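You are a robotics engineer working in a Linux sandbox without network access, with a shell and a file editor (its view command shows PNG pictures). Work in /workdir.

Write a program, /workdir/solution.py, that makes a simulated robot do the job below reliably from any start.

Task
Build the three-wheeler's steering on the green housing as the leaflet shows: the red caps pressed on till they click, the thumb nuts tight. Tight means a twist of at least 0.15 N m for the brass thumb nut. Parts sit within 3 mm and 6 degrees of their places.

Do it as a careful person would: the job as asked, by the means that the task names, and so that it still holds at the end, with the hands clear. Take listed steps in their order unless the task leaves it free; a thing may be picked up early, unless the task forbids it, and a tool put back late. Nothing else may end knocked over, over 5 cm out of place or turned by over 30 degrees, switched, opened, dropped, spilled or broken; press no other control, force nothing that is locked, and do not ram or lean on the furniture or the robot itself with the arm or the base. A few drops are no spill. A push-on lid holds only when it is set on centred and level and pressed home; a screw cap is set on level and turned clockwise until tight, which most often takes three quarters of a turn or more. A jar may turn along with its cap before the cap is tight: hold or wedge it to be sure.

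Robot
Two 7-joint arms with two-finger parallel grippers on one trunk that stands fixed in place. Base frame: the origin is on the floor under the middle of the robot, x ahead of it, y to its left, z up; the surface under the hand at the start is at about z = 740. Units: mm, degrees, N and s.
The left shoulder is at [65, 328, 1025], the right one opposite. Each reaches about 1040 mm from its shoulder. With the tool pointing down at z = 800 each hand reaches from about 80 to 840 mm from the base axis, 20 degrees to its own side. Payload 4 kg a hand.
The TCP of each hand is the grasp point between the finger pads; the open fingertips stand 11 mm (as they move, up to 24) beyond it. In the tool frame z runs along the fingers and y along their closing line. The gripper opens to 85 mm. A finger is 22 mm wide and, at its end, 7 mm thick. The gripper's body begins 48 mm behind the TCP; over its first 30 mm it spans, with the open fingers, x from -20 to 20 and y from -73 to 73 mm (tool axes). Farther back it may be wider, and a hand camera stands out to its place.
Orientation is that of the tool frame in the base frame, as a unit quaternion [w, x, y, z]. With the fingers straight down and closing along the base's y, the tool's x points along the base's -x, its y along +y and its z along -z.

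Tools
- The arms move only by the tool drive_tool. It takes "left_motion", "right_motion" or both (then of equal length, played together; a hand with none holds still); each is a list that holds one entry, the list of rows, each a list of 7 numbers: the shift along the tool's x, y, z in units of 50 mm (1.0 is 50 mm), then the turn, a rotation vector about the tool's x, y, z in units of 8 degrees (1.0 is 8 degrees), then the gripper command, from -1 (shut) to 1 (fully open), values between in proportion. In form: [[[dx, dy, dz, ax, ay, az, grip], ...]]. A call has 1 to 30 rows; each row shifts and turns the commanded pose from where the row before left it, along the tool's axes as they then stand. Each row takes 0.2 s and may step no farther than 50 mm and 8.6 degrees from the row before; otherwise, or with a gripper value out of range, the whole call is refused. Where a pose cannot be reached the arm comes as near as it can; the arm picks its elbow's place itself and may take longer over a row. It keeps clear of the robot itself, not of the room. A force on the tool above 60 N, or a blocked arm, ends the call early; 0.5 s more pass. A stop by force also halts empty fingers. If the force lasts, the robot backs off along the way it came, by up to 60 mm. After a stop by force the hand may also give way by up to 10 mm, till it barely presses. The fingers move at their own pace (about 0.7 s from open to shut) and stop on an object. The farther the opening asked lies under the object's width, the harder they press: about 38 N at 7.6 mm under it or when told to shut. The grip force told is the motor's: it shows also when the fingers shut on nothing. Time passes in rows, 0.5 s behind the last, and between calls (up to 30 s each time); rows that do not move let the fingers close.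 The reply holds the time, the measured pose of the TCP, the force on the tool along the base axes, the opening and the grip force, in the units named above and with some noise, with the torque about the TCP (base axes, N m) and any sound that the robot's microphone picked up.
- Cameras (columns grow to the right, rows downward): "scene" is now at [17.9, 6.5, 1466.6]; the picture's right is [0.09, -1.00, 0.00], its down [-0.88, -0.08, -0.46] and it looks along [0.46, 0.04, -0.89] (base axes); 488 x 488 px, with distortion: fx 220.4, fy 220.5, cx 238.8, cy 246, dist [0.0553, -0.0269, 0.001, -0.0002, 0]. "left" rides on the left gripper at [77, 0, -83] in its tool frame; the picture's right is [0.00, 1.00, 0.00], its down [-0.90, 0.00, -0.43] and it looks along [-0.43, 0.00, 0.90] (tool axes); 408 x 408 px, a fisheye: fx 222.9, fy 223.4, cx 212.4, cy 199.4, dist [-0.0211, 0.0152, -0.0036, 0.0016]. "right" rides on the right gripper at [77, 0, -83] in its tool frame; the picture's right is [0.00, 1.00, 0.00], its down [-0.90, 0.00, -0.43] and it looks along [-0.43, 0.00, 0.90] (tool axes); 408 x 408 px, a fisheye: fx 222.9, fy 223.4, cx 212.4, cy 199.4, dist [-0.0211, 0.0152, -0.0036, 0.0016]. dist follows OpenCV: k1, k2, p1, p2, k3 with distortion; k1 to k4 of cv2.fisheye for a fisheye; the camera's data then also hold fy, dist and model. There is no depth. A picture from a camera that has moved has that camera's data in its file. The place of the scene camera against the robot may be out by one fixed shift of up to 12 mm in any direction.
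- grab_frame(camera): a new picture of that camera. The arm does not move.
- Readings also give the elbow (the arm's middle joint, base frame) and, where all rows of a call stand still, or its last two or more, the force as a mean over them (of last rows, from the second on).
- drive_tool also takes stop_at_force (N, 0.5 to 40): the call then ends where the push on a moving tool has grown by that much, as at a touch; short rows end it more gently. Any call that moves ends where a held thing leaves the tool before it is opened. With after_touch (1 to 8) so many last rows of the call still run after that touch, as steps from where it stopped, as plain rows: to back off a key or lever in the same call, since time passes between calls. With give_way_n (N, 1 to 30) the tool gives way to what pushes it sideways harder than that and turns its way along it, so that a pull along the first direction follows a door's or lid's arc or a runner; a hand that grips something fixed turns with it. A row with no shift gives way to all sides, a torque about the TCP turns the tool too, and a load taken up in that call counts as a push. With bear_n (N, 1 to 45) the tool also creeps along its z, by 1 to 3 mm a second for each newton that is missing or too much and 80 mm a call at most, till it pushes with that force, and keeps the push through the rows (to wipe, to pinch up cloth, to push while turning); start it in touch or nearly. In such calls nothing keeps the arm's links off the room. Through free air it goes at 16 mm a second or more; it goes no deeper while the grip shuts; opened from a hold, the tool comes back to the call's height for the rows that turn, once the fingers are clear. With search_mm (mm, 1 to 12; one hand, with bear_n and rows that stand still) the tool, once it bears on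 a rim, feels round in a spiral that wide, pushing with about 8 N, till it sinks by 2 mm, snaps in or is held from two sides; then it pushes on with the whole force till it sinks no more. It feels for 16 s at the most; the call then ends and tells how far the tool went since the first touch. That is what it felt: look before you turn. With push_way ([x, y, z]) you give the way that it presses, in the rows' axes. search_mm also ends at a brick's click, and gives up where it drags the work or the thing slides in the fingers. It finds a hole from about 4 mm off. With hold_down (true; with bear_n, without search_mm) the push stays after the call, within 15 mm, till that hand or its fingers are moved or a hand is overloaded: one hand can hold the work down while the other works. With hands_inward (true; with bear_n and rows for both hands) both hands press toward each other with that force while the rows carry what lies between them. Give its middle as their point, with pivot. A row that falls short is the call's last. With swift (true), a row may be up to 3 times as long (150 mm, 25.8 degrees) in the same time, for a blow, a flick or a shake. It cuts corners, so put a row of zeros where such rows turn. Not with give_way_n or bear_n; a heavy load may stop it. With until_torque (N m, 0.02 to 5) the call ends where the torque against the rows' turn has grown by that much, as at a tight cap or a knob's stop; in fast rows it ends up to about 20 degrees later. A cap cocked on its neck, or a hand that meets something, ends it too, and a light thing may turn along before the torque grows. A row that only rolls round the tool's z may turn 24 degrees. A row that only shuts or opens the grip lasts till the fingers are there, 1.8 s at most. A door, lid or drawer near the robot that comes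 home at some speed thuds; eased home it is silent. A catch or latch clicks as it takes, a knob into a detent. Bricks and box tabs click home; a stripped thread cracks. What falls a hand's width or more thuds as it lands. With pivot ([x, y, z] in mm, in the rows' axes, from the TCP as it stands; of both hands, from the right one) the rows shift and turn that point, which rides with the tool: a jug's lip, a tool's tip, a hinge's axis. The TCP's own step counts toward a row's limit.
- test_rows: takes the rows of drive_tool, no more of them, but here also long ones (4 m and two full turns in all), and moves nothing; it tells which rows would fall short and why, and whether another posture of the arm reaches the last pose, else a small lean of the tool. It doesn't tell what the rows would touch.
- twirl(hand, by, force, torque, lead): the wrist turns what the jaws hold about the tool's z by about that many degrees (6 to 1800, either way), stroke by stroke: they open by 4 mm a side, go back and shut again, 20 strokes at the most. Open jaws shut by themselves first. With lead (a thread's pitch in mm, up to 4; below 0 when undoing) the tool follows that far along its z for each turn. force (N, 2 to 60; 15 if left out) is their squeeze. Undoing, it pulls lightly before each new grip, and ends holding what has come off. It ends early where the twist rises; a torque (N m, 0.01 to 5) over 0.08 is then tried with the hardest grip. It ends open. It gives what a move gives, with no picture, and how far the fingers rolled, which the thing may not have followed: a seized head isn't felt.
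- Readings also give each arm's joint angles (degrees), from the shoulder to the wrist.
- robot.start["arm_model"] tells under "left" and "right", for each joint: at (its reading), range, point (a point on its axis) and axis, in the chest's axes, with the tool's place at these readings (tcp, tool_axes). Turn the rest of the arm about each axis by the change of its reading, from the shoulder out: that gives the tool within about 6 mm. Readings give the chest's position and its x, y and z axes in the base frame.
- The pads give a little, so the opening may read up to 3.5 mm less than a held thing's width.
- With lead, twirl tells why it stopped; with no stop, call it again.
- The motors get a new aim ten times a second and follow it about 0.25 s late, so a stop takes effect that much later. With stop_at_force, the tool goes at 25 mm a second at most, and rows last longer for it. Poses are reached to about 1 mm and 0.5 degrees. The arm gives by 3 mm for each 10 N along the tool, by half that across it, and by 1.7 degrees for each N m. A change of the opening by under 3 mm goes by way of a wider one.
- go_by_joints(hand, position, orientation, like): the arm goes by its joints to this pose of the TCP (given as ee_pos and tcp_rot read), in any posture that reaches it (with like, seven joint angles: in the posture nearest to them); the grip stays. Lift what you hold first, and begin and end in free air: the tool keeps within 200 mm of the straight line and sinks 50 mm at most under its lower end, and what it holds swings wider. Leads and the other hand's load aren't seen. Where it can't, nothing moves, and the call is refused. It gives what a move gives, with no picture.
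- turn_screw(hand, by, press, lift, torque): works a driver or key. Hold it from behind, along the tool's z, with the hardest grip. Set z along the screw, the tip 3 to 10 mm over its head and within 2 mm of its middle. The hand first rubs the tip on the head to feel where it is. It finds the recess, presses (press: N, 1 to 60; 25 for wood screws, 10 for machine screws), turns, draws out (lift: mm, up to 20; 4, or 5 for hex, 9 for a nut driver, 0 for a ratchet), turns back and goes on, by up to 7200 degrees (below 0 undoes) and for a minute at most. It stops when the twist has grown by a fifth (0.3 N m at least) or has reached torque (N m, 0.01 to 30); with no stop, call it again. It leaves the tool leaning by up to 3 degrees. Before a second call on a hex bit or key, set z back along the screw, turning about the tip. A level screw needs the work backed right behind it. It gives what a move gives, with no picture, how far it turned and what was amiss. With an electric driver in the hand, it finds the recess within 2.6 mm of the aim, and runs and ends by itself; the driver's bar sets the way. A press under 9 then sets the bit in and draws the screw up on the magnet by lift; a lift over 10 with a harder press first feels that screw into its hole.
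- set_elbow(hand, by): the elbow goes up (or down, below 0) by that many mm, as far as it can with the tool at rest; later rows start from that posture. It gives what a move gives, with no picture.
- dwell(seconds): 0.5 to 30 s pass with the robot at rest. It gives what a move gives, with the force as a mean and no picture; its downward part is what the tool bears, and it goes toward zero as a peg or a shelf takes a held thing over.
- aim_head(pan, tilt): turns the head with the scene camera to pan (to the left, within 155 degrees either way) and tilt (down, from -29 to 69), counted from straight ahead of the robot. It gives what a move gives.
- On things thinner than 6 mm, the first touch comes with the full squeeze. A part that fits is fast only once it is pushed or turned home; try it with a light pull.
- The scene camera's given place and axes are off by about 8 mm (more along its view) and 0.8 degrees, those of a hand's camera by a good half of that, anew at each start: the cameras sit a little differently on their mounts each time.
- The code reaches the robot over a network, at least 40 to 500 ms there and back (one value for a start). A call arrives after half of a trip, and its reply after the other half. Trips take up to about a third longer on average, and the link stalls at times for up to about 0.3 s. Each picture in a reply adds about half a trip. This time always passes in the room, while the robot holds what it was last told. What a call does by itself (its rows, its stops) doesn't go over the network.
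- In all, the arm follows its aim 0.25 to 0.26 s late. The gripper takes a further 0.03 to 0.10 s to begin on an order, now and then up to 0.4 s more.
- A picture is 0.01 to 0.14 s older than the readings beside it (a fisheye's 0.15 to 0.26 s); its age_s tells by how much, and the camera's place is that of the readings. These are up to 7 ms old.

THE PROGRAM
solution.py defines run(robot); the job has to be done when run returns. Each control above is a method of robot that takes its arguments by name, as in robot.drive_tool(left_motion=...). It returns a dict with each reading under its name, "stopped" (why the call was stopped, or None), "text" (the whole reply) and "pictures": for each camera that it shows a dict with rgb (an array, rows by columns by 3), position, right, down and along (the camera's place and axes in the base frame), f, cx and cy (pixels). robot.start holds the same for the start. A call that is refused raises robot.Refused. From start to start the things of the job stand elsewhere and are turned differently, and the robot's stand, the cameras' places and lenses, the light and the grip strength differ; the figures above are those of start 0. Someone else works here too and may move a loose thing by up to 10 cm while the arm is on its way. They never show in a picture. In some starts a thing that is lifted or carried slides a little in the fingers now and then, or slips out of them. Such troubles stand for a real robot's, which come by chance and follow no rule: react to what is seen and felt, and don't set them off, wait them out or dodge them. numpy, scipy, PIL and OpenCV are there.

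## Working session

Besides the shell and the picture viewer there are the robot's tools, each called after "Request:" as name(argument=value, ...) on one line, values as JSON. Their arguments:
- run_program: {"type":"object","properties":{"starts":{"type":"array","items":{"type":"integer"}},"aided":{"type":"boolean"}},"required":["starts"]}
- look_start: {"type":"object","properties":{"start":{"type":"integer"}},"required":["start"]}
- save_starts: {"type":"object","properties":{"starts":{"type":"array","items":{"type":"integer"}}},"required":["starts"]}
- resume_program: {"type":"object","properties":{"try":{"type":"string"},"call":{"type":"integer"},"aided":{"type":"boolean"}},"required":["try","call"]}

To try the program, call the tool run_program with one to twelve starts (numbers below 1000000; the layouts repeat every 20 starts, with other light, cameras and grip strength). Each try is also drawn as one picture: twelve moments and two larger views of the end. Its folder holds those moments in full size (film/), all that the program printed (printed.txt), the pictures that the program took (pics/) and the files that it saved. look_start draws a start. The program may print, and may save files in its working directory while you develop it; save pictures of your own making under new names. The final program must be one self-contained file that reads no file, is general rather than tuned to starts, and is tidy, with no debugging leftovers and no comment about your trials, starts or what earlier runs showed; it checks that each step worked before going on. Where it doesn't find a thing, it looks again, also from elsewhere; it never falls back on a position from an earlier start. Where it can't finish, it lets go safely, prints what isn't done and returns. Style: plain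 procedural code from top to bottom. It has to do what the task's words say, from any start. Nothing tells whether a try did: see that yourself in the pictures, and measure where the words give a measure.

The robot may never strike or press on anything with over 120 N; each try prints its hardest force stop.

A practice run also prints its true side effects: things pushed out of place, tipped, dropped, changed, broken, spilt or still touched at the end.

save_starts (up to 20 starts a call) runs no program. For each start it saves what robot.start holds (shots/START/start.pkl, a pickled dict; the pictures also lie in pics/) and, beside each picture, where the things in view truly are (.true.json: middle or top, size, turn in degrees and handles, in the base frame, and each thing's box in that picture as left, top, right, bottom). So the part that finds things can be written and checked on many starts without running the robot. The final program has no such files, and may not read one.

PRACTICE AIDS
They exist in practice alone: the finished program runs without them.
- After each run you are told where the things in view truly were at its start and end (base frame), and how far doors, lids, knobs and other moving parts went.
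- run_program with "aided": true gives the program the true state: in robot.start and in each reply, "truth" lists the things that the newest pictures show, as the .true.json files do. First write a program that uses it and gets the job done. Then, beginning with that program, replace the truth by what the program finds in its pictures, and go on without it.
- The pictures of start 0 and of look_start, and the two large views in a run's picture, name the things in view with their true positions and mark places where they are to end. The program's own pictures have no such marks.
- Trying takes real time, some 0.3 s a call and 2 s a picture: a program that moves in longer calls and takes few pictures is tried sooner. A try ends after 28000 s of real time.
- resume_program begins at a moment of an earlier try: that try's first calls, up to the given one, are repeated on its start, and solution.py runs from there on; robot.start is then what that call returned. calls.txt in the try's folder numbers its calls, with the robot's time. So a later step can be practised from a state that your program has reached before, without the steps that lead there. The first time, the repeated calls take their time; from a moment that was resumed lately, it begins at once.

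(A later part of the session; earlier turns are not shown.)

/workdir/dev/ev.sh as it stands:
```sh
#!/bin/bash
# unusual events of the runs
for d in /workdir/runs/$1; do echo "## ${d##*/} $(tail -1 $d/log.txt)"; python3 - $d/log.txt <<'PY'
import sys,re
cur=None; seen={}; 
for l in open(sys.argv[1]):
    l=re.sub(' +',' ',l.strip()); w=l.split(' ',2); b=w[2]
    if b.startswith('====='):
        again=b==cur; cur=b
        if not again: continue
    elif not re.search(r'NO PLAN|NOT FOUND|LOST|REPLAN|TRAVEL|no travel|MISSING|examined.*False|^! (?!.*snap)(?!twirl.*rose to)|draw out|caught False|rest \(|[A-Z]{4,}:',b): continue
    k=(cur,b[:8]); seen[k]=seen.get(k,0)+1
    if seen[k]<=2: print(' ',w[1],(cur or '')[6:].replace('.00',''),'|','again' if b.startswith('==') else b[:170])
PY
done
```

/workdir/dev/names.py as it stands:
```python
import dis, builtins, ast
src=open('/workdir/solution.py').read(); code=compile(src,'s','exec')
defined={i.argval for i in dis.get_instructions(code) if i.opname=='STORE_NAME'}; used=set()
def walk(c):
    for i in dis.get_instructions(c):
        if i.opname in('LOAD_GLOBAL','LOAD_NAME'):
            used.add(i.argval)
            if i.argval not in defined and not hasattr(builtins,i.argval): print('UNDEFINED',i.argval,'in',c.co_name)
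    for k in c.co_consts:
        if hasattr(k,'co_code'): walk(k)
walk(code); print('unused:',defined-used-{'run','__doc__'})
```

```bash
cd /workdir && wc -l src/* && cat build.sh
```

```text
  227 src/p1_shapes.py
  170 src/p2_parts.py
  217 src/p3_motion.py
  312 src/p4_vision.py
  251 src/p5_find.py
  148 src/p6_plan.py
  302 src/p7_handle.py
  131 src/p8_job.py
 1758 total
#!/bin/bash
# build.sh        -> development build with logging; build.sh final -> clean program
cd /workdir
if [ "$1" = final ]; then cat src/p*.py | grep -v '#D$' > solution.py; else cat src/p*.py dev/log.py $2 > solution.py; fi
python3 -m py_compile solution.py && wc -l solution.py; python3 dev/names.py; rm -rf __pycache__
```

```bash
cd /workdir && dev/ev.sh '017*' | cut -c1-220 | head -200
```

```text
## 017_start11  2282.9 #1023 END cpu 106.41
  #51 reflector 0 | MOVE right 40 cost 14.65 stand 0 tool [ 0.6 0.4 -0.7] rest ([ 15. -180. -26.] [0. 0. 1.])
  #72 reflector 0 | again
  #334 knuckle -68 | REPLAN (0.16 True)
  #389 knuckle -68 | again
  #510 rod 0 | again
  #516 rod 0 | MOVE right 8 cost 29.78 stand 0 tool [ 0.5 0. -0.9] rest ([-204.3 -106.2 -43.1] [1. 0. 0.1])
  #526 rod 0 | again
  #534 rod 0 | MOVE right 8 cost 29.72 stand 0 tool [ 0.4 0. -0.9] rest ([-204.3 -106.2 -43.1] [1. 0. 0.1])
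  #626 rod 0 | TEST: drop rod [-58. -4.4 47. ]
  #628 rod 0 | LOST
  #733 cap -68 | TEST: drop cap [-50. -67. 53.]
  #735 cap -68 | LOST
  #737 cap -68 | again
  #797 plate 0 | TEST: drop plate [ 29.3 -10.4 65.2]
  #799 plate 0 | LOST
  #801 plate 0 | again
  #814 plate 0 | MOVE left 32 cost 15.82 stand 0 tool [ 0.3 -0. -1. ] rest ([-215. 0. -36.] [0. 0. 1.])
  #826 plate 0 | again
  #884 nut 32 | TEST: drop nut [ 0.5 32.5 67.5]
  #886 nut 32 | LOST
  #888 nut 32 | again
## 017_start16   385.0 #146 END cpu 75.03
  #54 reflector 0 | NO PLAN
  #54 reflector 0 | again
  #60 reflector 0 | NO PLAN
  #60 reflector 0 | again
## 017_start18  2074.0 #984 END cpu 111.45
  #101 block 18 | TEST: drop block [-72.2 -42.2 49. ]
  #103 block 18 | LOST
  #105 block 18 | again
  #163 block -18 | TEST: drop block [-24.2 -40.5 69. ]
  #165 block -18 | LOST
  #167 block -18 | again
  #179 block -18 | MOVE left 26 cost 7.40 stand 0 tool [ 0. 0. -1.] rest ([-175. 0. -44.] [0. 0. 1.])
  #199 block -18 | again
  #325 knuckle 68 | MOVE left 24 cost 7.12 stand 24 tool [ 0.3 -0.4 -0.9] rest ([-186.8 -16.3 -46.1] [0. 0.6 0.8])
  #346 knuckle 68 | again
  #379 knuckle 68 | TEST: drop knuckle [-60.1 7.9 48.5]
  #387 knuckle 68 | again
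  #491 rod 0 | TEST: drop rod [-50. 0.3 47. ]
  #493 rod 0 | LOST
  #495 rod 0 | again
  #739 nut -32 | TEST: drop nut [ 0. -31.7 67.5]
  #741 nut -32 | LOST
  #743 nut -32 | again
  #759 nut -32 | MOVE left 24 cost 21.62 stand 0 tool [-0. 0. -1.] rest ([ 15. 180. -30.7] [ 0. 0. -1.])
  #777 nut -32 | again
  #783 nut -32 | MOVE left 24 cost 16.69 stand 0 tool [ 0.4 -0.6 -0.7] rest ([ 14. 288.2 -24.8] [1. 0. 0.])
  #851 nut -32 | ! drive_tool [] stopped in row 8 (left hand): the held thing left the tool; the commanded pose is now the [-0.7, -0.1, -0.8] [-0.3, 0.4, 0.2]
  #851 nut -32 | TRAVEL FAILED [ 0.7 -31.3 85.9] [-0. -0. -1.] 191.42 78.40 [-15.8 41.8 -6.6 68.5 4.7 69.8 49.4] [-35.1 55. -0. 49.8 -0.8 75.5 115.2]
  #851 nut -32 | LOST
## 017_start19  1813.9 #734 END cpu 62.28
  #63 reflector 0 | TEST: drop reflector [ -94.7 -151.7 40. ]
  #65 reflector 0 | LOST
  #67 reflector 0 | again
  #200 bush 68 | TEST: drop bush [-13.1 101.3 58. ]
  #201 bush 68 | ! drive_tool ['heard: thud'] [0.5, -0.9, 0.0] [0.3, 0.0, 1.0]
  #202 bush 68 | LOST
  #204 bush 68 | again
  #277 bush -68 | TEST: drop bush [ -12.6 -101.2 58. ]
  #279 bush -68 | LOST
  #281 bush -68 | again
  #336 knuckle 68 | MOVE left 24 cost 14.42 stand 12 tool [-0.3 0.3 -0.9] rest ([-174.2 180.9 -29.5] [-0.6 0.6 -0.6])
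  #348 knuckle 68 | REPLAN (13.23 False)
  #354 knuckle 68 | again
  #360 knuckle 68 | MOVE left 24 cost 7.83 stand 0 tool [-0.6 -0.6 -0.6] rest ([-183.7 183. -43.4] [-0.6 0.6 0.6])
  #361 knuckle 68 | ! drive_tool [] stopped in row 21 (left hand): the arm was blocked (upper arm on something outside); the c [-0.3, 0.2, 0.2] [-0.3, 0.3, -0.1]
  #361 knuckle 68 | TRAVEL FAILED [-169.7 344.8 35.9] [-0.6 -0.6 -0.6] 44.88 6.50 [ 39.7 59.6 -35.4 76.8 2. 94.4 91.3] [ 23.2 60. 0. 76.4 -17.7 95.8 120. ]
  #380 knuckle 68 | again
  #422 knuckle -68 | MOVE right 24 cost 6.88 stand 12 tool [ 0.2 0.6 -0.8] rest ([-186.8 -416.3 -46.1] [ 0. -0.6 0.8])
  #433 knuckle -68 | REPLAN (5.61 False)
  #439 knuckle -68 | again
## 017_start2   871.1 #500 END cpu 60.27
  #65 reflector 0 | TEST: drop reflector [-125. -30.5 40. ]
  #67 reflector 0 | LOST
  #69 reflector 0 | again
  #207 bush 68 | TEST: drop bush [-29. 133.4 58. ]
  #209 bush 68 | LOST
  #211 bush 68 | again
  #238 bush 68 | again
## 017_start20  1942.9 #810 END cpu 142.38
  #90 block 18 | MOVE left 26 cost 7.81 stand 0 tool [ 0.3 -0.6 -0.7] rest ([ 15. 470. -44.] [0. 0. 1.])
  #112 block 18 | again
  #208 bush 68 | TEST: drop bush [-30.5 134.8 58. ]
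  #210 bush 68 | LOST
  #212 bush 68 | again
  #308 knuckle 68 | MOVE left 24 cost 13.89 stand 0 tool [ 0.1 0.6 -0.8] rest ([-174.2 80.9 -29.5] [-0.6 0.6 -0.6])
  #327 knuckle 68 | again
  #335 knuckle 68 | MOVE left 24 cost 7.10 stand 0 tool [-0.5 -0.6 -0.6] rest ([-183.7 83. -43.4] [-0.6 0.6 0.6])
  #353 knuckle 68 | ! drive_tool [] stopped in row 18 (left hand): the held thing left the tool; the commanded pose is now the [0.2, 0.1, 1.4] [-0.4, -0.2, 0.4]
  #353 knuckle 68 | TRAVEL FAILED [-200.8 73. 46.2] [-0.3 0.6 -0.7] 4.01 0.33 [-30.4 54.8 -5.3 77.5 22.5 90.4 70.1] [-33.1 54.3 -0. 78.4 19.5 88.6 73.2]
  #353 knuckle 68 | LOST
  #355 knuckle 68 | again
  #406 knuckle -68 | MOVE right 24 cost 7.97 stand 0 tool [ 0.4 0.7 -0.6] rest ([-183.7 -383. -43.4] [-0.6 -0.6 0.6])
  #421 knuckle -68 | again
  #486 rod 0 | examined rod [ 44.3 187.7 -33.2] False
  #486 rod 0 | examined rod [ 46.7 140.4 -13.2] False
  #522 rod 0 | NO PLAN
  #530 rod 0 | MOVE left 15 cost 3.80 stand 0 tool [-0. -0. -1.] rest ([-175. -100. -41.] [0. 0. 1.])
  #549 rod 0 | again
  #645 rod 0 | NOT FOUND
  #645 rod 0 | again
  #719 rod 0 | NOT FOUND
  #808 rod 0 | ? rod MISSING
## 017_start25  2247.0 #884 END cpu 95.20
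  #59 reflector 0 | draw out [-5. -8.7 0. ]
  #102 block 18 | TEST: drop block [-56.7 45.7 39. ]
  #104 block 18 | LOST
  #106 block 18 | again
  #157 block -18 | TEST: drop block [-3.4 26.2 69. ]
  #159 block -18 | LOST
  #161 block -18 | again
  #291 knuckle 68 | ! drive_tool [] stopped in row 8 (left hand): the held thing left the tool; the commanded pose is now the [0.5, 0.4, 1.4] [0.8, 0.1, 0.2]
  #294 knuckle 68 | REPLAN (0.10 True)
  #321 knuckle -68 | MOVE right 7 cost 32.59 stand 0 tool [ 0.4 0.8 -0.5] rest ([-225.4 -6. 8. ] [0. 1. 0.])
  #329 knuckle -68 | draw out [ -0. -35. 0.]
  #340 knuckle -68 | again
  #350 knuckle -68 | MOVE left 24 cost 22.55 stand 0 tool [-0. -0. -1.] rest ([-204.6 -6. 8. ] [0. 1. 0.])
  #363 knuckle -68 | again
  #369 knuckle -68 | MOVE left 7 cost 19.60 stand 0 tool [-0.4 -0.7 -0.5] rest ([-277.6 135. -40.7] [-0.8 -0.6 0. ])
  #444 rod 0 | again
  #555 cap -68 | TEST: drop cap [ -43.6 -144.4 53. ]
  #556 cap -68 | ! drive_tool ['heard: thud'] [0.5, 0.9, -0.7] [0.6, 0.5, 0.5]
  #557 cap -68 | LOST
  #559 cap -68 | again
  #657 nut 32 | TEST: drop nut [ -0.5 149.9 77.5]
  #658 nut 32 | ! drive_tool ['heard: thud'] [0.6, -0.2, 0.6] [0.4, -0.2, 0.3]
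  #659 nut 32 | LOST
  #661 nut 32 | again
  #673 nut 32 | MOVE left 24 cost 4.82 stand 0 tool [ 0. -0.3 -1. ] rest ([-175. 0. -42.7] [0. 0. 1.])
  #686 nut 32 | again
  #758 nut -32 | TEST: drop nut [ 4.1 -145.9 77.5]
  #760 nut -32 | LOST
  #762 nut -32 | again
  #780 nut -32 | MOVE right 24 cost 16.70 stand 0 tool [-0.2 0.7 -0.7] rest ([-175. -397.9 -36.8] [1. 0. 0.])
  #795 nut -32 | again
  #803 nut -32 | MOVE right 24 cost 8.19 stand 0 tool [-0. 0.7 -0.7] rest ([ 15. -180. -30.7] [0. 0. 1.])
## 017_start29  1172.5 #617 END cpu 67.80
  #64 reflector 0 | TEST: drop reflector [-18.2 -24.1 60. ]
  #66 reflector 0 | LOST
  #68 reflector 0 | again
  #129 block 18 | ! drive_tool ['heard: thud'] stopped in row 20 (left hand): the held thing left the tool; the commanded pose is now the [-0.4, -0.2, -0.5] [0.8, -0.3, -0.4]
  #129 block 18 | TRAVEL FAILED [-53.6 75. 54.5] [ 0. -0. -1.] 1.16 0.50 [-23.4 47.8 -20.2 74.7 17.3 60.6 25. ] [-34. 45.7 -0. 75.7 0. 58.6 37.4]
  #137 block 18 | LOST
  #139 block 18 | again
  #206 block -18 | ! drive_tool [] stopped in row 8 (right hand): the held thing left the tool; the commanded pose is now the [-0.3, 1.5, 0.6] [-0.4, 3.0, -0.8]
  #206 block -18 | TRAVEL FAILED [-50.7 -17.5 54.2] [-0. 0. -1.] 66.83 18.33 [ 7.9 41.7 21.8 84. -16.7 57.7 -38.2] [ 27.6 41.9 0. 83.6 0.1 54.5 -62.6]
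  #206 block -18 | LOST
  #208 block -18 | again
  #234 block -18 | TEST: drop block [-29.2 -93.4 29. ]
  #236 block -18 | LOST
  #238 block -18 | again
  #345 bush -68 | TEST: drop bush [ -27.8 -136.2 58. ]
  #346 bush -68 | ! drive_tool ['heard: thud'] [-0.6, -0.9, -0.6] [0.6, -0.7, -0.2]
  #347 bush -68 | LOST
  #349 bush -68 | again
  #373 bush -68 | again
## 017_start4  2255.5 #1083 END cpu 116.53
  #178 bush 68 | TEST: drop bush [-0.6 67.8 58. ]
  #180 bush 68 | LOST
  #182 bush 68 | again
  #199 bush 68 | again
  #209 bush 68 | examined bush [ 0.8 68.2 42.7] False
  #231 bush 68 | examined bush [-389.8 365.3 -42.5] False
  #267 bush 68 | NOT FOUND
  #524 knuckle 68 | CLEAR: rod
  #553 knuckle 68 | REPLAN (0.03 True)
  #554 knuckle 68 | TEST: drop knuckle [ 67.6 106.8 58. ]
  #556 knuckle 68 | LOST
  #558 knuckle 68 | again
  #558 knuckle 68 | CLEAR: rod
  #627 knuckle -68 | TEST: drop knuckle [ 12.4 -87. 55.7]
  #629 knuckle -68 | LOST
  #631 knuckle -68 | again
  #646 knuckle -68 | MOVE left 7 cost 21.27 stand 0 tool [-0.2 -0. -1. ] rest ([-204.6 -6. 8. ] [0. 1. 0.])
  #663 knuckle -68 | again
  #673 knuckle -68 | MOVE left 7 cost 22.61 stand 0 tool [-0.4 -0.8 -0.5] rest ([-217.2 360.8 -40.7] [-0.8 -0.6 0. ])
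  #687 knuckle -68 | ! drive_tool [] stopped in row 4 (left hand): the held thing left the tool; the commanded pose is now the [-0.1, -0.4, 0.3] [-0.1, 0.1, -0.2]
  #687 knuckle -68 | TRAVEL FAILED [-238. 334.5 5.3] [ 0.3 0.9 -0.4] 180.07 124.81 [ -4.9 54.5 -27.9 126. 32.8 80.5 70.5] [-44.4 66. -0. 137.7 77.2 61.4 155. ]
  #687 knuckle -68 | LOST
  #699 knuckle -68 | examined knuckle [-466.4 333.8 -7. ] False
  #828 rod 0 | draw out [-35. 0. 0.]
## 017_start7  1751.7 #872 END cpu 69.04
  #141 block -18 | TEST: drop block [-37.1 -32.1 49. ]
  #143 block -18 | LOST
  #145 block -18 | again
  #161 block -18 | MOVE right 26 cost 6.58 stand 0 tool [ 0. 0. -1.] rest ([-175. -100. -44.] [0. 0. 1.])
  #182 block -18 | again
  #333 knuckle 68 | again
  #376 knuckle 68 | REPLAN (0.14 True)
  #415 knuckle -68 | TEST: drop knuckle [ 127.1 -200.4 54.2]
  #417 knuckle -68 | LOST
  #419 knuckle -68 | again
  #440 knuckle -68 | REPLAN (0.01 True)
  #521 cap 68 | TEST: drop cap [-47.5 147.4 63. ]
  #523 cap 68 | LOST
  #525 cap 68 | again
  #544 cap 68 | examined cap [-47.3 145.7 -32.6] False
  #544 cap 68 | examined cap [-47.6 145.4 5. ] False
```

```bash
cd /workdir && cat src/p1_shapes.py src/p2_parts.py
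```

```text
"""Build the three-wheeler's steering on the green housing, step by step as the leaflet shows.

Every part is found by fitting its outline to the hand cameras' pictures, picked with a grasp
that is checked for reach and clearance, measured again in the fingers and lowered by touch.

Poses are 4 x 4 matrices in the board's frame: the origin lies on top of the housing midway
between its kingpins, x points away from the robot, y to its left, z up. Units: mm, degrees, N.
"""
from types import SimpleNamespace

import cv2
import numpy as np
from scipy.ndimage import gaussian_filter1d
from scipy.spatial.transform import Rotation

X, Y, Z = np.eye(3)
state = SimpleNamespace()


# ---------------------------------------------------------------- poses

def unit(v):
    v = np.asarray(v, float)
    return v / np.sqrt((v * v).sum(-1, keepdims=True) + 1e-24)


def turn(axis, degrees=1.0):
    return cv2.Rodrigues(np.radians(degrees) * np.asarray(axis, float))[0]


def turn_vector(rotation):
    return np.degrees(Rotation.from_matrix(rotation).as_rotvec())


def pose_of(place=(0, 0, 0), rotation=None):
    pose = np.eye(4)
    pose[:3, 3] = place
    if rotation is not None:
        pose[:3, :3] = rotation
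    return pose


def inverse(pose):
    return pose_of(-pose[:3, 3] @ pose[:3, :3], pose[:3, :3].T)


def apply(pose, points):
    return np.asarray(points, float) @ pose[:3, :3].T + pose[:3, 3]


def shifted(pose, by):
    return pose_of(pose[:3, 3] + by, pose[:3, :3])


def backed(pose, by):
    """A tool's pose drawn back along its fingers."""
    return shifted(pose, -by * pose[:3, 2])


def turned_about(pose, point, rotation):
    return pose_of(point + rotation @ (pose[:3, 3] - point), rotation @ pose[:3, :3])


def distance(a, b):
    return np.linalg.norm(a[:3, 3] - b[:3, 3])


def angle(a, b):
    return np.degrees(np.arccos(np.clip((np.sum(a[:3, :3] * b[:3, :3]) - 1) / 2, -1, 1)))


def up_turn(direction):
    """The shortest rotation that makes this direction point up."""
    direction = unit(direction)
    axis = np.cross(direction, Z) if abs(direction[2]) < 0.999999 else X
    return turn(unit(axis), np.degrees(np.arccos(np.clip(direction[2], -1, 1))))


# ---------------------------------------------------------------- solids
# A solid is a union of convex lumps, each given by its corner points.

BEARINGS = unit(np.unique(np.round(
    [turn(axis, a) @ np.roll(axis, 1) for axis in (X, Y, Z) for a in np.arange(0, 360, 22.5)]
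    + [unit([x, y, z]) for x in (-1, 1) for y in (-1, 1) for z in (-1, 1)], 6) + 0.0, axis=0))


def box(x0, x1, y0, y1, z0, z1):
    return np.array([[x, y, z] for x in (x0, x1) for y in (y0, y1) for z in (z0, z1)], float)


def bevelled(x, y, z):
    return np.vstack([box(-1, 1, -1, 1, -1, 1) * ([x, y, z] - 0.7 * (1 - axis)) for axis in (X, Y, Z)])


def cylinder(x, y, radius, z0, z1, sides=24):
    a = np.arange(sides) * 2 * np.pi / sides
    return np.vstack([np.c_[x + radius * np.cos(a), y + radius * np.sin(a), np.full(sides, z)]
                      for z in sorted({z0, z1})])


def solid_of(*lumps):
    points = np.vstack(lumps)
    starts = np.cumsum([0] + [len(lump) for lump in lumps[:-1]])
    middles = np.array([(lump.min(0) + lump.max(0)) / 2 for lump in lumps])
    radii = np.array([np.linalg.norm(lump - m, axis=1).max() for lump, m in zip(lumps, middles)])
    return SimpleNamespace(lumps=lumps, points=points, starts=starts, middles=middles, radii=radii,
                           bounds=np.maximum.reduceat(points @ BEARINGS.T, starts))


def gap(solid, pose, other, other_pose, sweep=(0, 0, 0)):
    """The least clearance between two solids while the first one shifts by `sweep`."""
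    relative = inverse(other_pose) @ pose
    sweep = np.asarray(sweep, float) @ other_pose[:3, :3]
    middles = apply(relative, solid.middles) @ BEARINGS.T + np.minimum(BEARINGS @ sweep, 0)
    rough = (middles[:, None] - other.bounds).max(2) - solid.radii[:, None]
    if rough.min() > 15:
        return rough.min()
    axes = relative[:3, :3].T
    across = unit(np.cross(axes[:, None], np.eye(3)).reshape(9, 3) + 1e-9)
    ways = np.vstack([BEARINGS, BEARINGS @ axes, across, -across])
    low = np.minimum.reduceat(ways @ apply(relative, solid.points).T, solid.starts, axis=1)
    high = np.maximum.reduceat(ways @ other.points.T, other.starts, axis=1)
    low += np.minimum(ways @ sweep, 0)[:, None]
    return (low[:, :, None] - high[:, None]).max(0).min()


def clearance(solid, pose, things, sweep=(0, 0, 0)):
    return min([gap(solid, pose, other, at, sweep) for other, at in things], default=99.0)


def inside(point, things, margin=0.0):
    return any((BEARINGS @ apply(inverse(pose), point) < solid.bounds + margin).all(1).any() for solid, pose in things)


def hidden(eye, points, things, margin=1.0):
    """Which points have one of the things between them and the eye."""
    result = np.zeros(len(points), bool)
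    for solid, pose in things if len(points) else []:
        ways = pose[:3, :3] @ BEARINGS.T
        start, run = (eye - pose[:3, 3]) @ ways, (points - eye) @ ways + 1e-9
        for bounds in solid.bounds[(start + np.minimum(run.min(0), 0) < solid.bounds + margin).all(1)]:
            share = (bounds + margin - start) / run
            result |= np.where(run < 0, share, 0).max(1) < np.where(run > 0, share, 0.975).min(1)
    return result


def in_the_way(things, eyes, place, radius):
    """The things' lumps that may hide a ball of this radius from one of the eyes."""
    line = np.vstack([np.linspace(eye, place, 30) for eye in eyes])
    kept = []
    for solid, pose in things:
        beyond = (apply(inverse(pose), line) @ BEARINGS.T)[:, None] - solid.bounds
        near = (beyond.max(2) < np.tile(np.linspace(8, radius + 8, 30), len(eyes))[:, None]).any(0)
        if near.any():
            kept.append((SimpleNamespace(bounds=solid.bounds[near]), pose))
    return kept


def housing_deck():
    corners = [(20.1, 70.1), (-40.9, 70.1), (-73.2, 50.8)]
    rim = np.vstack([cylinder(x, s * y, 14.5, 0, 0) for x, y in corners for s in (1, -1)])
    rim = cv2.convexHull(rim[:, :2].astype(np.float32))[:, 0]
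    return np.array([[x, y, z] for x, y in rim for z in (-7.3, -0.3)], float)


def tyre(y, z):
    rings = [cylinder(0, 0, 37.3 + 12.65 * np.cos(a), 12 * np.sin(a), 12 * np.sin(a), 40)
             for a in np.radians(np.arange(-90, 91, 18))]
    return np.vstack(rings)[:, [0, 2, 1]] + [0, y, z]


TABLE_Z, BOARD_Z = -52.0, -40.0
SIDES = (1, -1)
DECK = solid_of(housing_deck(), box(20, 89.5, -31.9, 31.9, -7.3, -0.3))
FITTINGS = solid_of(
    box(-61.3, -58.7, -34.3, 34.3, 0, 7), box(-41.3, -38.7, -34.3, 34.3, 0, 7),
    *[lump for s in SIDES for lump in (
        cylinder(0, 68 * s, 4, 0, 42, 8), cylinder(0, 32 * s, 8, 0, 28.5, 8),
        cylinder(0, 32 * s, 3, 28.5, 47, 8), box(-61, -39, 31.7 * s, 34.3 * s, 0, 7),
        box(-84.5, -70.8, 14 * s, 23.3 * s, 0, 12))])
BOARD = solid_of(
    box(-120, 180, -380, 380, TABLE_Z, BOARD_Z), box(-101, 48, -55, 55, BOARD_Z, -3.5),
    *[lump for s in SIDES for lump in (
        cylinder(105, 265 * s, 9, BOARD_Z, 0, 8), cylinder(105, 265 * s, 4, 0, 20, 8),
        box(124, 156, 101 + 45 * s, 109 + 45 * s, BOARD_Z, -23),
        box(118, 162, -109 + 45 * s, -101 + 45 * s, BOARD_Z, -30),
        *[cylinder(-70, y * s, 7, BOARD_Z, -32, 8) for y in (195, 255, 315)])])
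TABLE = solid_of(box(-400, 400, -900, 600, -100, TABLE_Z))
LEAFLET = solid_of(np.array([[x, y, z] for x, z in ((195, TABLE_Z), (318, 215), (390, 215), (390, TABLE_Z))
                             for y in (-211, 211)], float))
WALLS = solid_of(box(-900, 500, 600, 900, -100, 900), box(400, 700, -900, 900, -100, 900))


def fingertip(opening):
    """How far the fingertips stand beyond the TCP at this opening."""
    return np.sqrt(57.15 ** 2 - (opening / 2 - 6) ** 2) - 32.85


def hand_solids(opening):
    """The fingers' ends, their links and the back of the hand, in the tool's frame."""
    key = round(opening)
    if key not in state.hand_solids:
        y, tip = key / 2, fingertip(key)
        fingers = []
        links = [np.vstack([box(-15, 15, -18, 18, -50, -48), box(-20, 20, -42, 42, -100, -80)])]
        for s in SIDES:
            fingers += [box(-11, 11, s * y, s * (y + 7), tip - 38, tip),
                        box(-7.5, 7.5, s * (y + 6), s * (y + 13), tip - 38, tip - 7.5),
                        box(-14, 14, s * (y + 1), s * (y + 14), tip - 52, tip - 37)]
            links.append(np.vstack([box(-19.5, 19.5, s * (y + 6), s * (y + 14), tip - 52, tip - 40),
                                    box(-8, 8, s * (y + 14), s * (y + 31), tip - 56, tip - 43),
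                                    box(-8, 8, s * 40, s * (65 + y / 5), -80, -62),
                                    box(-19.5, 19.5, s * 8, s * 20, -85, -75)]))
        back = [cylinder(0, 0, 42, -350, -97, 12), box(-57, -28, -20, 20, -120, -78),
                box(64, 101, -17, 17, -118, -80), box(30, 82, -46, 46, -165, -140)]
        state.hand_solids[key] = solid_of(*fingers), solid_of(*links), solid_of(*back)
    return state.hand_solids[key]


def surroundings(*but):
    """Everything known to stand in the room as (solid, pose), except these parts."""
    things = [(solid, np.eye(4)) for solid in (TABLE, BOARD, LEAFLET, WALLS, *state.cloth)]
    things += [(DECK, state.housing), (FITTINGS, state.housing)]
    return things + [(part.solid, part.pose) for part in state.parts
                     if part.pose is not None and not any(part is other for other in but)]


# ---------------------------------------------------------------- the parts

def grasps_at(tip, approach, closing, width, cost=0.0):
    """The two grasps, camera to either side, that put the middle of the fingertips at this point."""
    place = np.asarray(tip, float) - approach * fingertip(width)
    return [SimpleNamespace(pose=pose_of(place, np.array([np.cross(y, approach), y, approach]).T),
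                            width=width, cost=cost, makeshift=False) for y in (closing, -closing)]


def makeshift(grasps):
    """The grasps tipped sideways, slid across or made shallower: good only for fetching a part to a better spot."""
    changes = [turned_about(np.eye(4), 19 * Z, turn(X, 13 * s)) for s in SIDES]
    changes += [pose_of([x, 0, z]) for x, z in ((8, 0), (-8, 0), (0, -3), (8, -3), (-8, -3))]
    return [SimpleNamespace(pose=grasp.pose @ change, width=grasp.width, cost=grasp.cost + 11, makeshift=True)
            for grasp in grasps for change in changes]


def leaning_grasps(closing, width, floors, leans, slides=(0,), inset=4.0, cost=0.0):
    """Grasps from above, leaning about the closing line, whose pads reach down to one of the floors."""
    grasps = []
    for lean in sorted({s * lean for lean in leans for s in SIDES}):
        approach, across = turn(closing, lean) @ -Z, np.cross(closing, Z)
        edge = 11 * np.sign(lean) * turn(closing, lean) @ across
        corner = np.sign(lean) * np.interp(abs(lean), (0, 15, 45), (11, inset, 0)) * across
        for rank, floor in enumerate(floors):
            for slide in slides:
                grasps += grasps_at(corner + floor * Z + slide * across - edge, approach, closing, width,
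                                    cost + abs(lean) / 30 + 0.4 * rank + abs(slide) / 8)
    return grasps


def toppled_grasps(radius, height, waist, corners):
    """Grasps for a round part that lies on its side or on its head; `waist` is the middle of its widest piece.

    Those at 45 degrees turn it over by a quarter; their pads reach out to `corners`, given as (x, z).
    """
    grasps = []
    for up, closing, width, floor, at in ((X, Y, 2 * radius, -5.5, waist), (X, X, height, -3, 0),
                                          (-Z, Y, 2 * radius, 1 - height / 2, 0)):
        for grasp in leaning_grasps(closing, width, (floor,), (0, 15) if closing is Y else (0,), cost=2):
            grasp.pose = pose_of(at * Z, up_turn(up).T) @ grasp.pose
            grasps.append(grasp)
    for x, z in corners:
        approach = unit([1, 0, np.sign(z)])
        grasps += grasps_at([x, 0, z] - 11 * approach, approach, Y, 2 * radius, 1.5)
    return grasps


def clear_of(solid, grasps):
    """The grasps whose open hand does not touch the part itself."""
    return [grasp for grasp in grasps
            if all(gap(piece, grasp.pose, solid, np.eye(4)) > 1 for piece in hand_solids(grasp.width + 10))]


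def new_part(name, looks, solid, goal, entry, grasps, rests, turns, lean, short=0):
    """A part, as its colours with their outlines, its bulk and its place on the housing.

    It begins to go in `entry` above that place, held at most `lean` from the vertical, and is
    let go `short` of it. `rests` are its directions that can point up when it lies loose,
    `turns` leave it the same.
    """
    return SimpleNamespace(name=name, looks=looks, solid=solid, goal=pose_of(goal), entry=entry, lean=lean, short=short,
                           grasps=clear_of(solid, grasps), rests=rests, turns=np.array([pose_of(rotation=r) for r in turns]),
                           pose=None, hold=None, fitted=False)


HALF_TURNS = [np.eye(3), turn(Z, 180), turn(X, 180), turn(Y, 180)]
SPINS = [turn(Z, a) for a in range(0, 360, 15)]


def reflector():
    grasps = (leaning_grasps(Y, 40, (0.5, 4), (0, 15, 30), inset=6)
              + leaning_grasps(X, 7, (0.5, 4), (0, 15, 30, 45), (0, 10, -10), 9, cost=0.3))
    for height in (6, 9):
        approach = unit([1, 0, -1])
        grasps += grasps_at([2.5, 0, height] - 11 * unit([1, 0, 1]), approach, Y, 40, 5)
    return new_part("reflector", [("orange", solid_of(bevelled(3.35, 19.6, 13.8)))],
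                    solid_of(box(-3.5, 3.5, -20, 20, -14, 14)), (-77.7, 0, 14), 12, grasps, (Z, X, Y), HALF_TURNS, 35)


def block(side):
    grasps = (leaning_grasps(Y, 26, (0.5,), (0, 15, 30, 45), (0, 5, -5), 7)
              + leaning_grasps(X, 16, (0.5,), (0, 15, 30, 45), (0, 5, -5, 10.5, -10.5), 9))
    return new_part("block", [("yellow", solid_of(bevelled(7.75, 12.7, 7.75)))],
                    solid_of(box(-8, 8, -13, 13, -8, 8)), (-50, 18 * side, 8), 7, grasps, (Z, Y),
                    [turn(Y, a) @ half for a in (0, 90) for half in HALF_TURNS], 47)


def bush(side):
    grasps = leaning_grasps(Y, 20.5, (-7, -1.2), (0, 15, 45), inset=3) + grasps_at(3 * X, X, Z, 4, 4)
    return new_part("bush", [("silver", solid_of(cylinder(0, 0, 10.2, -1.9, 1.9)))],
                    solid_of(cylinder(0, 0, 10.3, -2, 2, 12)), (0, 68 * side, 2), 42, grasps, (Z, X),
                    [flip @ spin for flip in HALF_TURNS[::2] for spin in SPINS], 17, 6)


def knuckle(side):
    wheel = tyre(48 * side, 12)
    body = [cylinder(0, 0, 10.7, 0.2, 23.8), cylinder(0, 12, 6.8, 8 * side, 38 * side, 16)[:, [0, 2, 1]],
            np.vstack([cylinder(-50.2, 0, 6.7, 6.8, 13.9), box(-9, -8, -6.7, 6.7, 6.8, 13.9)])]
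    pin = cylinder(-50, 0, 3, 14, 28, 12)
    grasps = []
    for around in range(0, 360, 15):
        outward, sideways = turn(Y, around) @ Z, turn(Z, around) @ X
        for radius, cost in ((18, 0), (26, 0.5)):
            grasps += grasps_at([0, 48 * side, 12] + radius * outward, -outward, Y, 24, cost)
        if sideways[1] * side < -0.1:
            grasps += grasps_at(12 * Z - 9 * sideways, -sideways, Z, 24, 2)
            for x, y in ((-29, 0), (-19, -2 * side)):
                grasps += grasps_at([x, y, 10.3] - 5 * sideways, -sideways, Z, 7, 2)
    rests = [unit(up) * [1, side, 1] for up in ([0, 57, 82], [-58, 57, 58], [-78, 63, 0], [-58, 57, -58], [0, 57, -82], -Y)]
    return new_part("knuckle", [("pink", solid_of(wheel)), ("black", solid_of(*body)), ("silver", solid_of(pin))],
                    solid_of(wheel[::2], *body, pin), (0, 68 * side, 4), 38, grasps, rests, [np.eye(3)], 62)


def rod():
    tongue = np.vstack([box(-6, 6, -4, 4, -12, 0), box(-6, 6, -2.7, 2.7, -14.8, 0)])
    lumps = [box(-4.6, 4.6, -13.8, 13.8, 5, 20), box(-6.7, 6.7, -62, 62, 0, 5), tongue,
             cylinder(0, 68, 9, -0.2, 5.2), cylinder(0, -68, 9, -0.2, 5.2)]
    grasps = (leaning_grasps(X, 10, (7,), (0, 15, 30, 45), inset=9, cost=8)
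              + leaning_grasps(Y, 28, (7, 10), (0, 15, 30, 45), inset=5))
    for lean, x, z, width in ((45, 4.6, 9.2, 28), (90, -0.8, 17.5, 28), (105, -2.8, 20.5, 28), (135, -1, -9.5, 8)):
        for s in SIDES:
            grasps += grasps_at([x * s, 0, z], turn(Y, lean * s) @ -Z, Y, width, 3)
    return new_part("rod", [("silver", solid_of(*lumps))], solid_of(*lumps), (-50, 0, 18), 15, grasps,
                    (Z, X, unit([1, 0, -0.29]), -Z), HALF_TURNS[:2], 47)


def cap(side):
    grasps = leaning_grasps(Y, 15, (-4, -2), (0, 15, 45)) + toppled_grasps(7.5, 12, 0, ((6.3, -9.5), (10.8, 5)))
    return new_part("cap", [("red", solid_of(cylinder(0, 0, 7.2, -5.9, 5)))],
                    solid_of(cylinder(0, 0, 7.4, -6, 6, 12)), (-50, 68 * side, 29), 10, grasps, (Z, X, -Z), SPINS, 2)


def plate():
    grasps = leaning_grasps(X, 32, (-8, -2.8), (0, 15, 30, 45), inset=10)
    grasps += leaning_grasps(X, 32, (-7.5, -2.8), (0, 15, 30), (20, -20), 10, cost=8)
    return new_part("plate", [("blue", solid_of(bevelled(15.8, 81.7, 4.2)))],
                    solid_of(box(-16, 16, -82, 82, -4, 4)), (0, 0, 32.7), 18.5, grasps, (Z, X), HALF_TURNS, 47)


def nut(side):
    lumps = [cylinder(0, 0, 12.2, -2.2, 6.3), cylinder(0, 0, 7, -6.3, -2.2)]
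    grasps = leaning_grasps(Y, 24, (-5,), (0, 15, 45)) + toppled_grasps(12, 12.6, 2, ((11, -7), (13.5, 5.3)))
    return new_part("nut", [("brass", solid_of(*lumps))], solid_of(*lumps), (0, 32 * side, 43), 10.5, grasps,
                    (Z, X, -Z), SPINS, 2, 6)


def leaflet_order():
    return [reflector(), *map(block, SIDES), *map(bush, SIDES), *map(knuckle, SIDES), rod(),
            *map(cap, SIDES), plate(), *map(nut, SIDES)]


def is_large(part):
    return np.ptp(part.solid.points) > 60


def middle_of(part):
    return apply(part.pose, part.looks[0][1].middles[0])


def ground(place):
    """The height of what would bear a small thing put down here."""
    top = TABLE_Z
    for bounds in np.vstack([BOARD.bounds, DECK.bounds]):
        height = bounds[BEARINGS[:, 2].argmax()]
        if (BEARINGS @ [place[0], place[1], height - 1] <= bounds).all():
            top = max(top, height)
    return top
```

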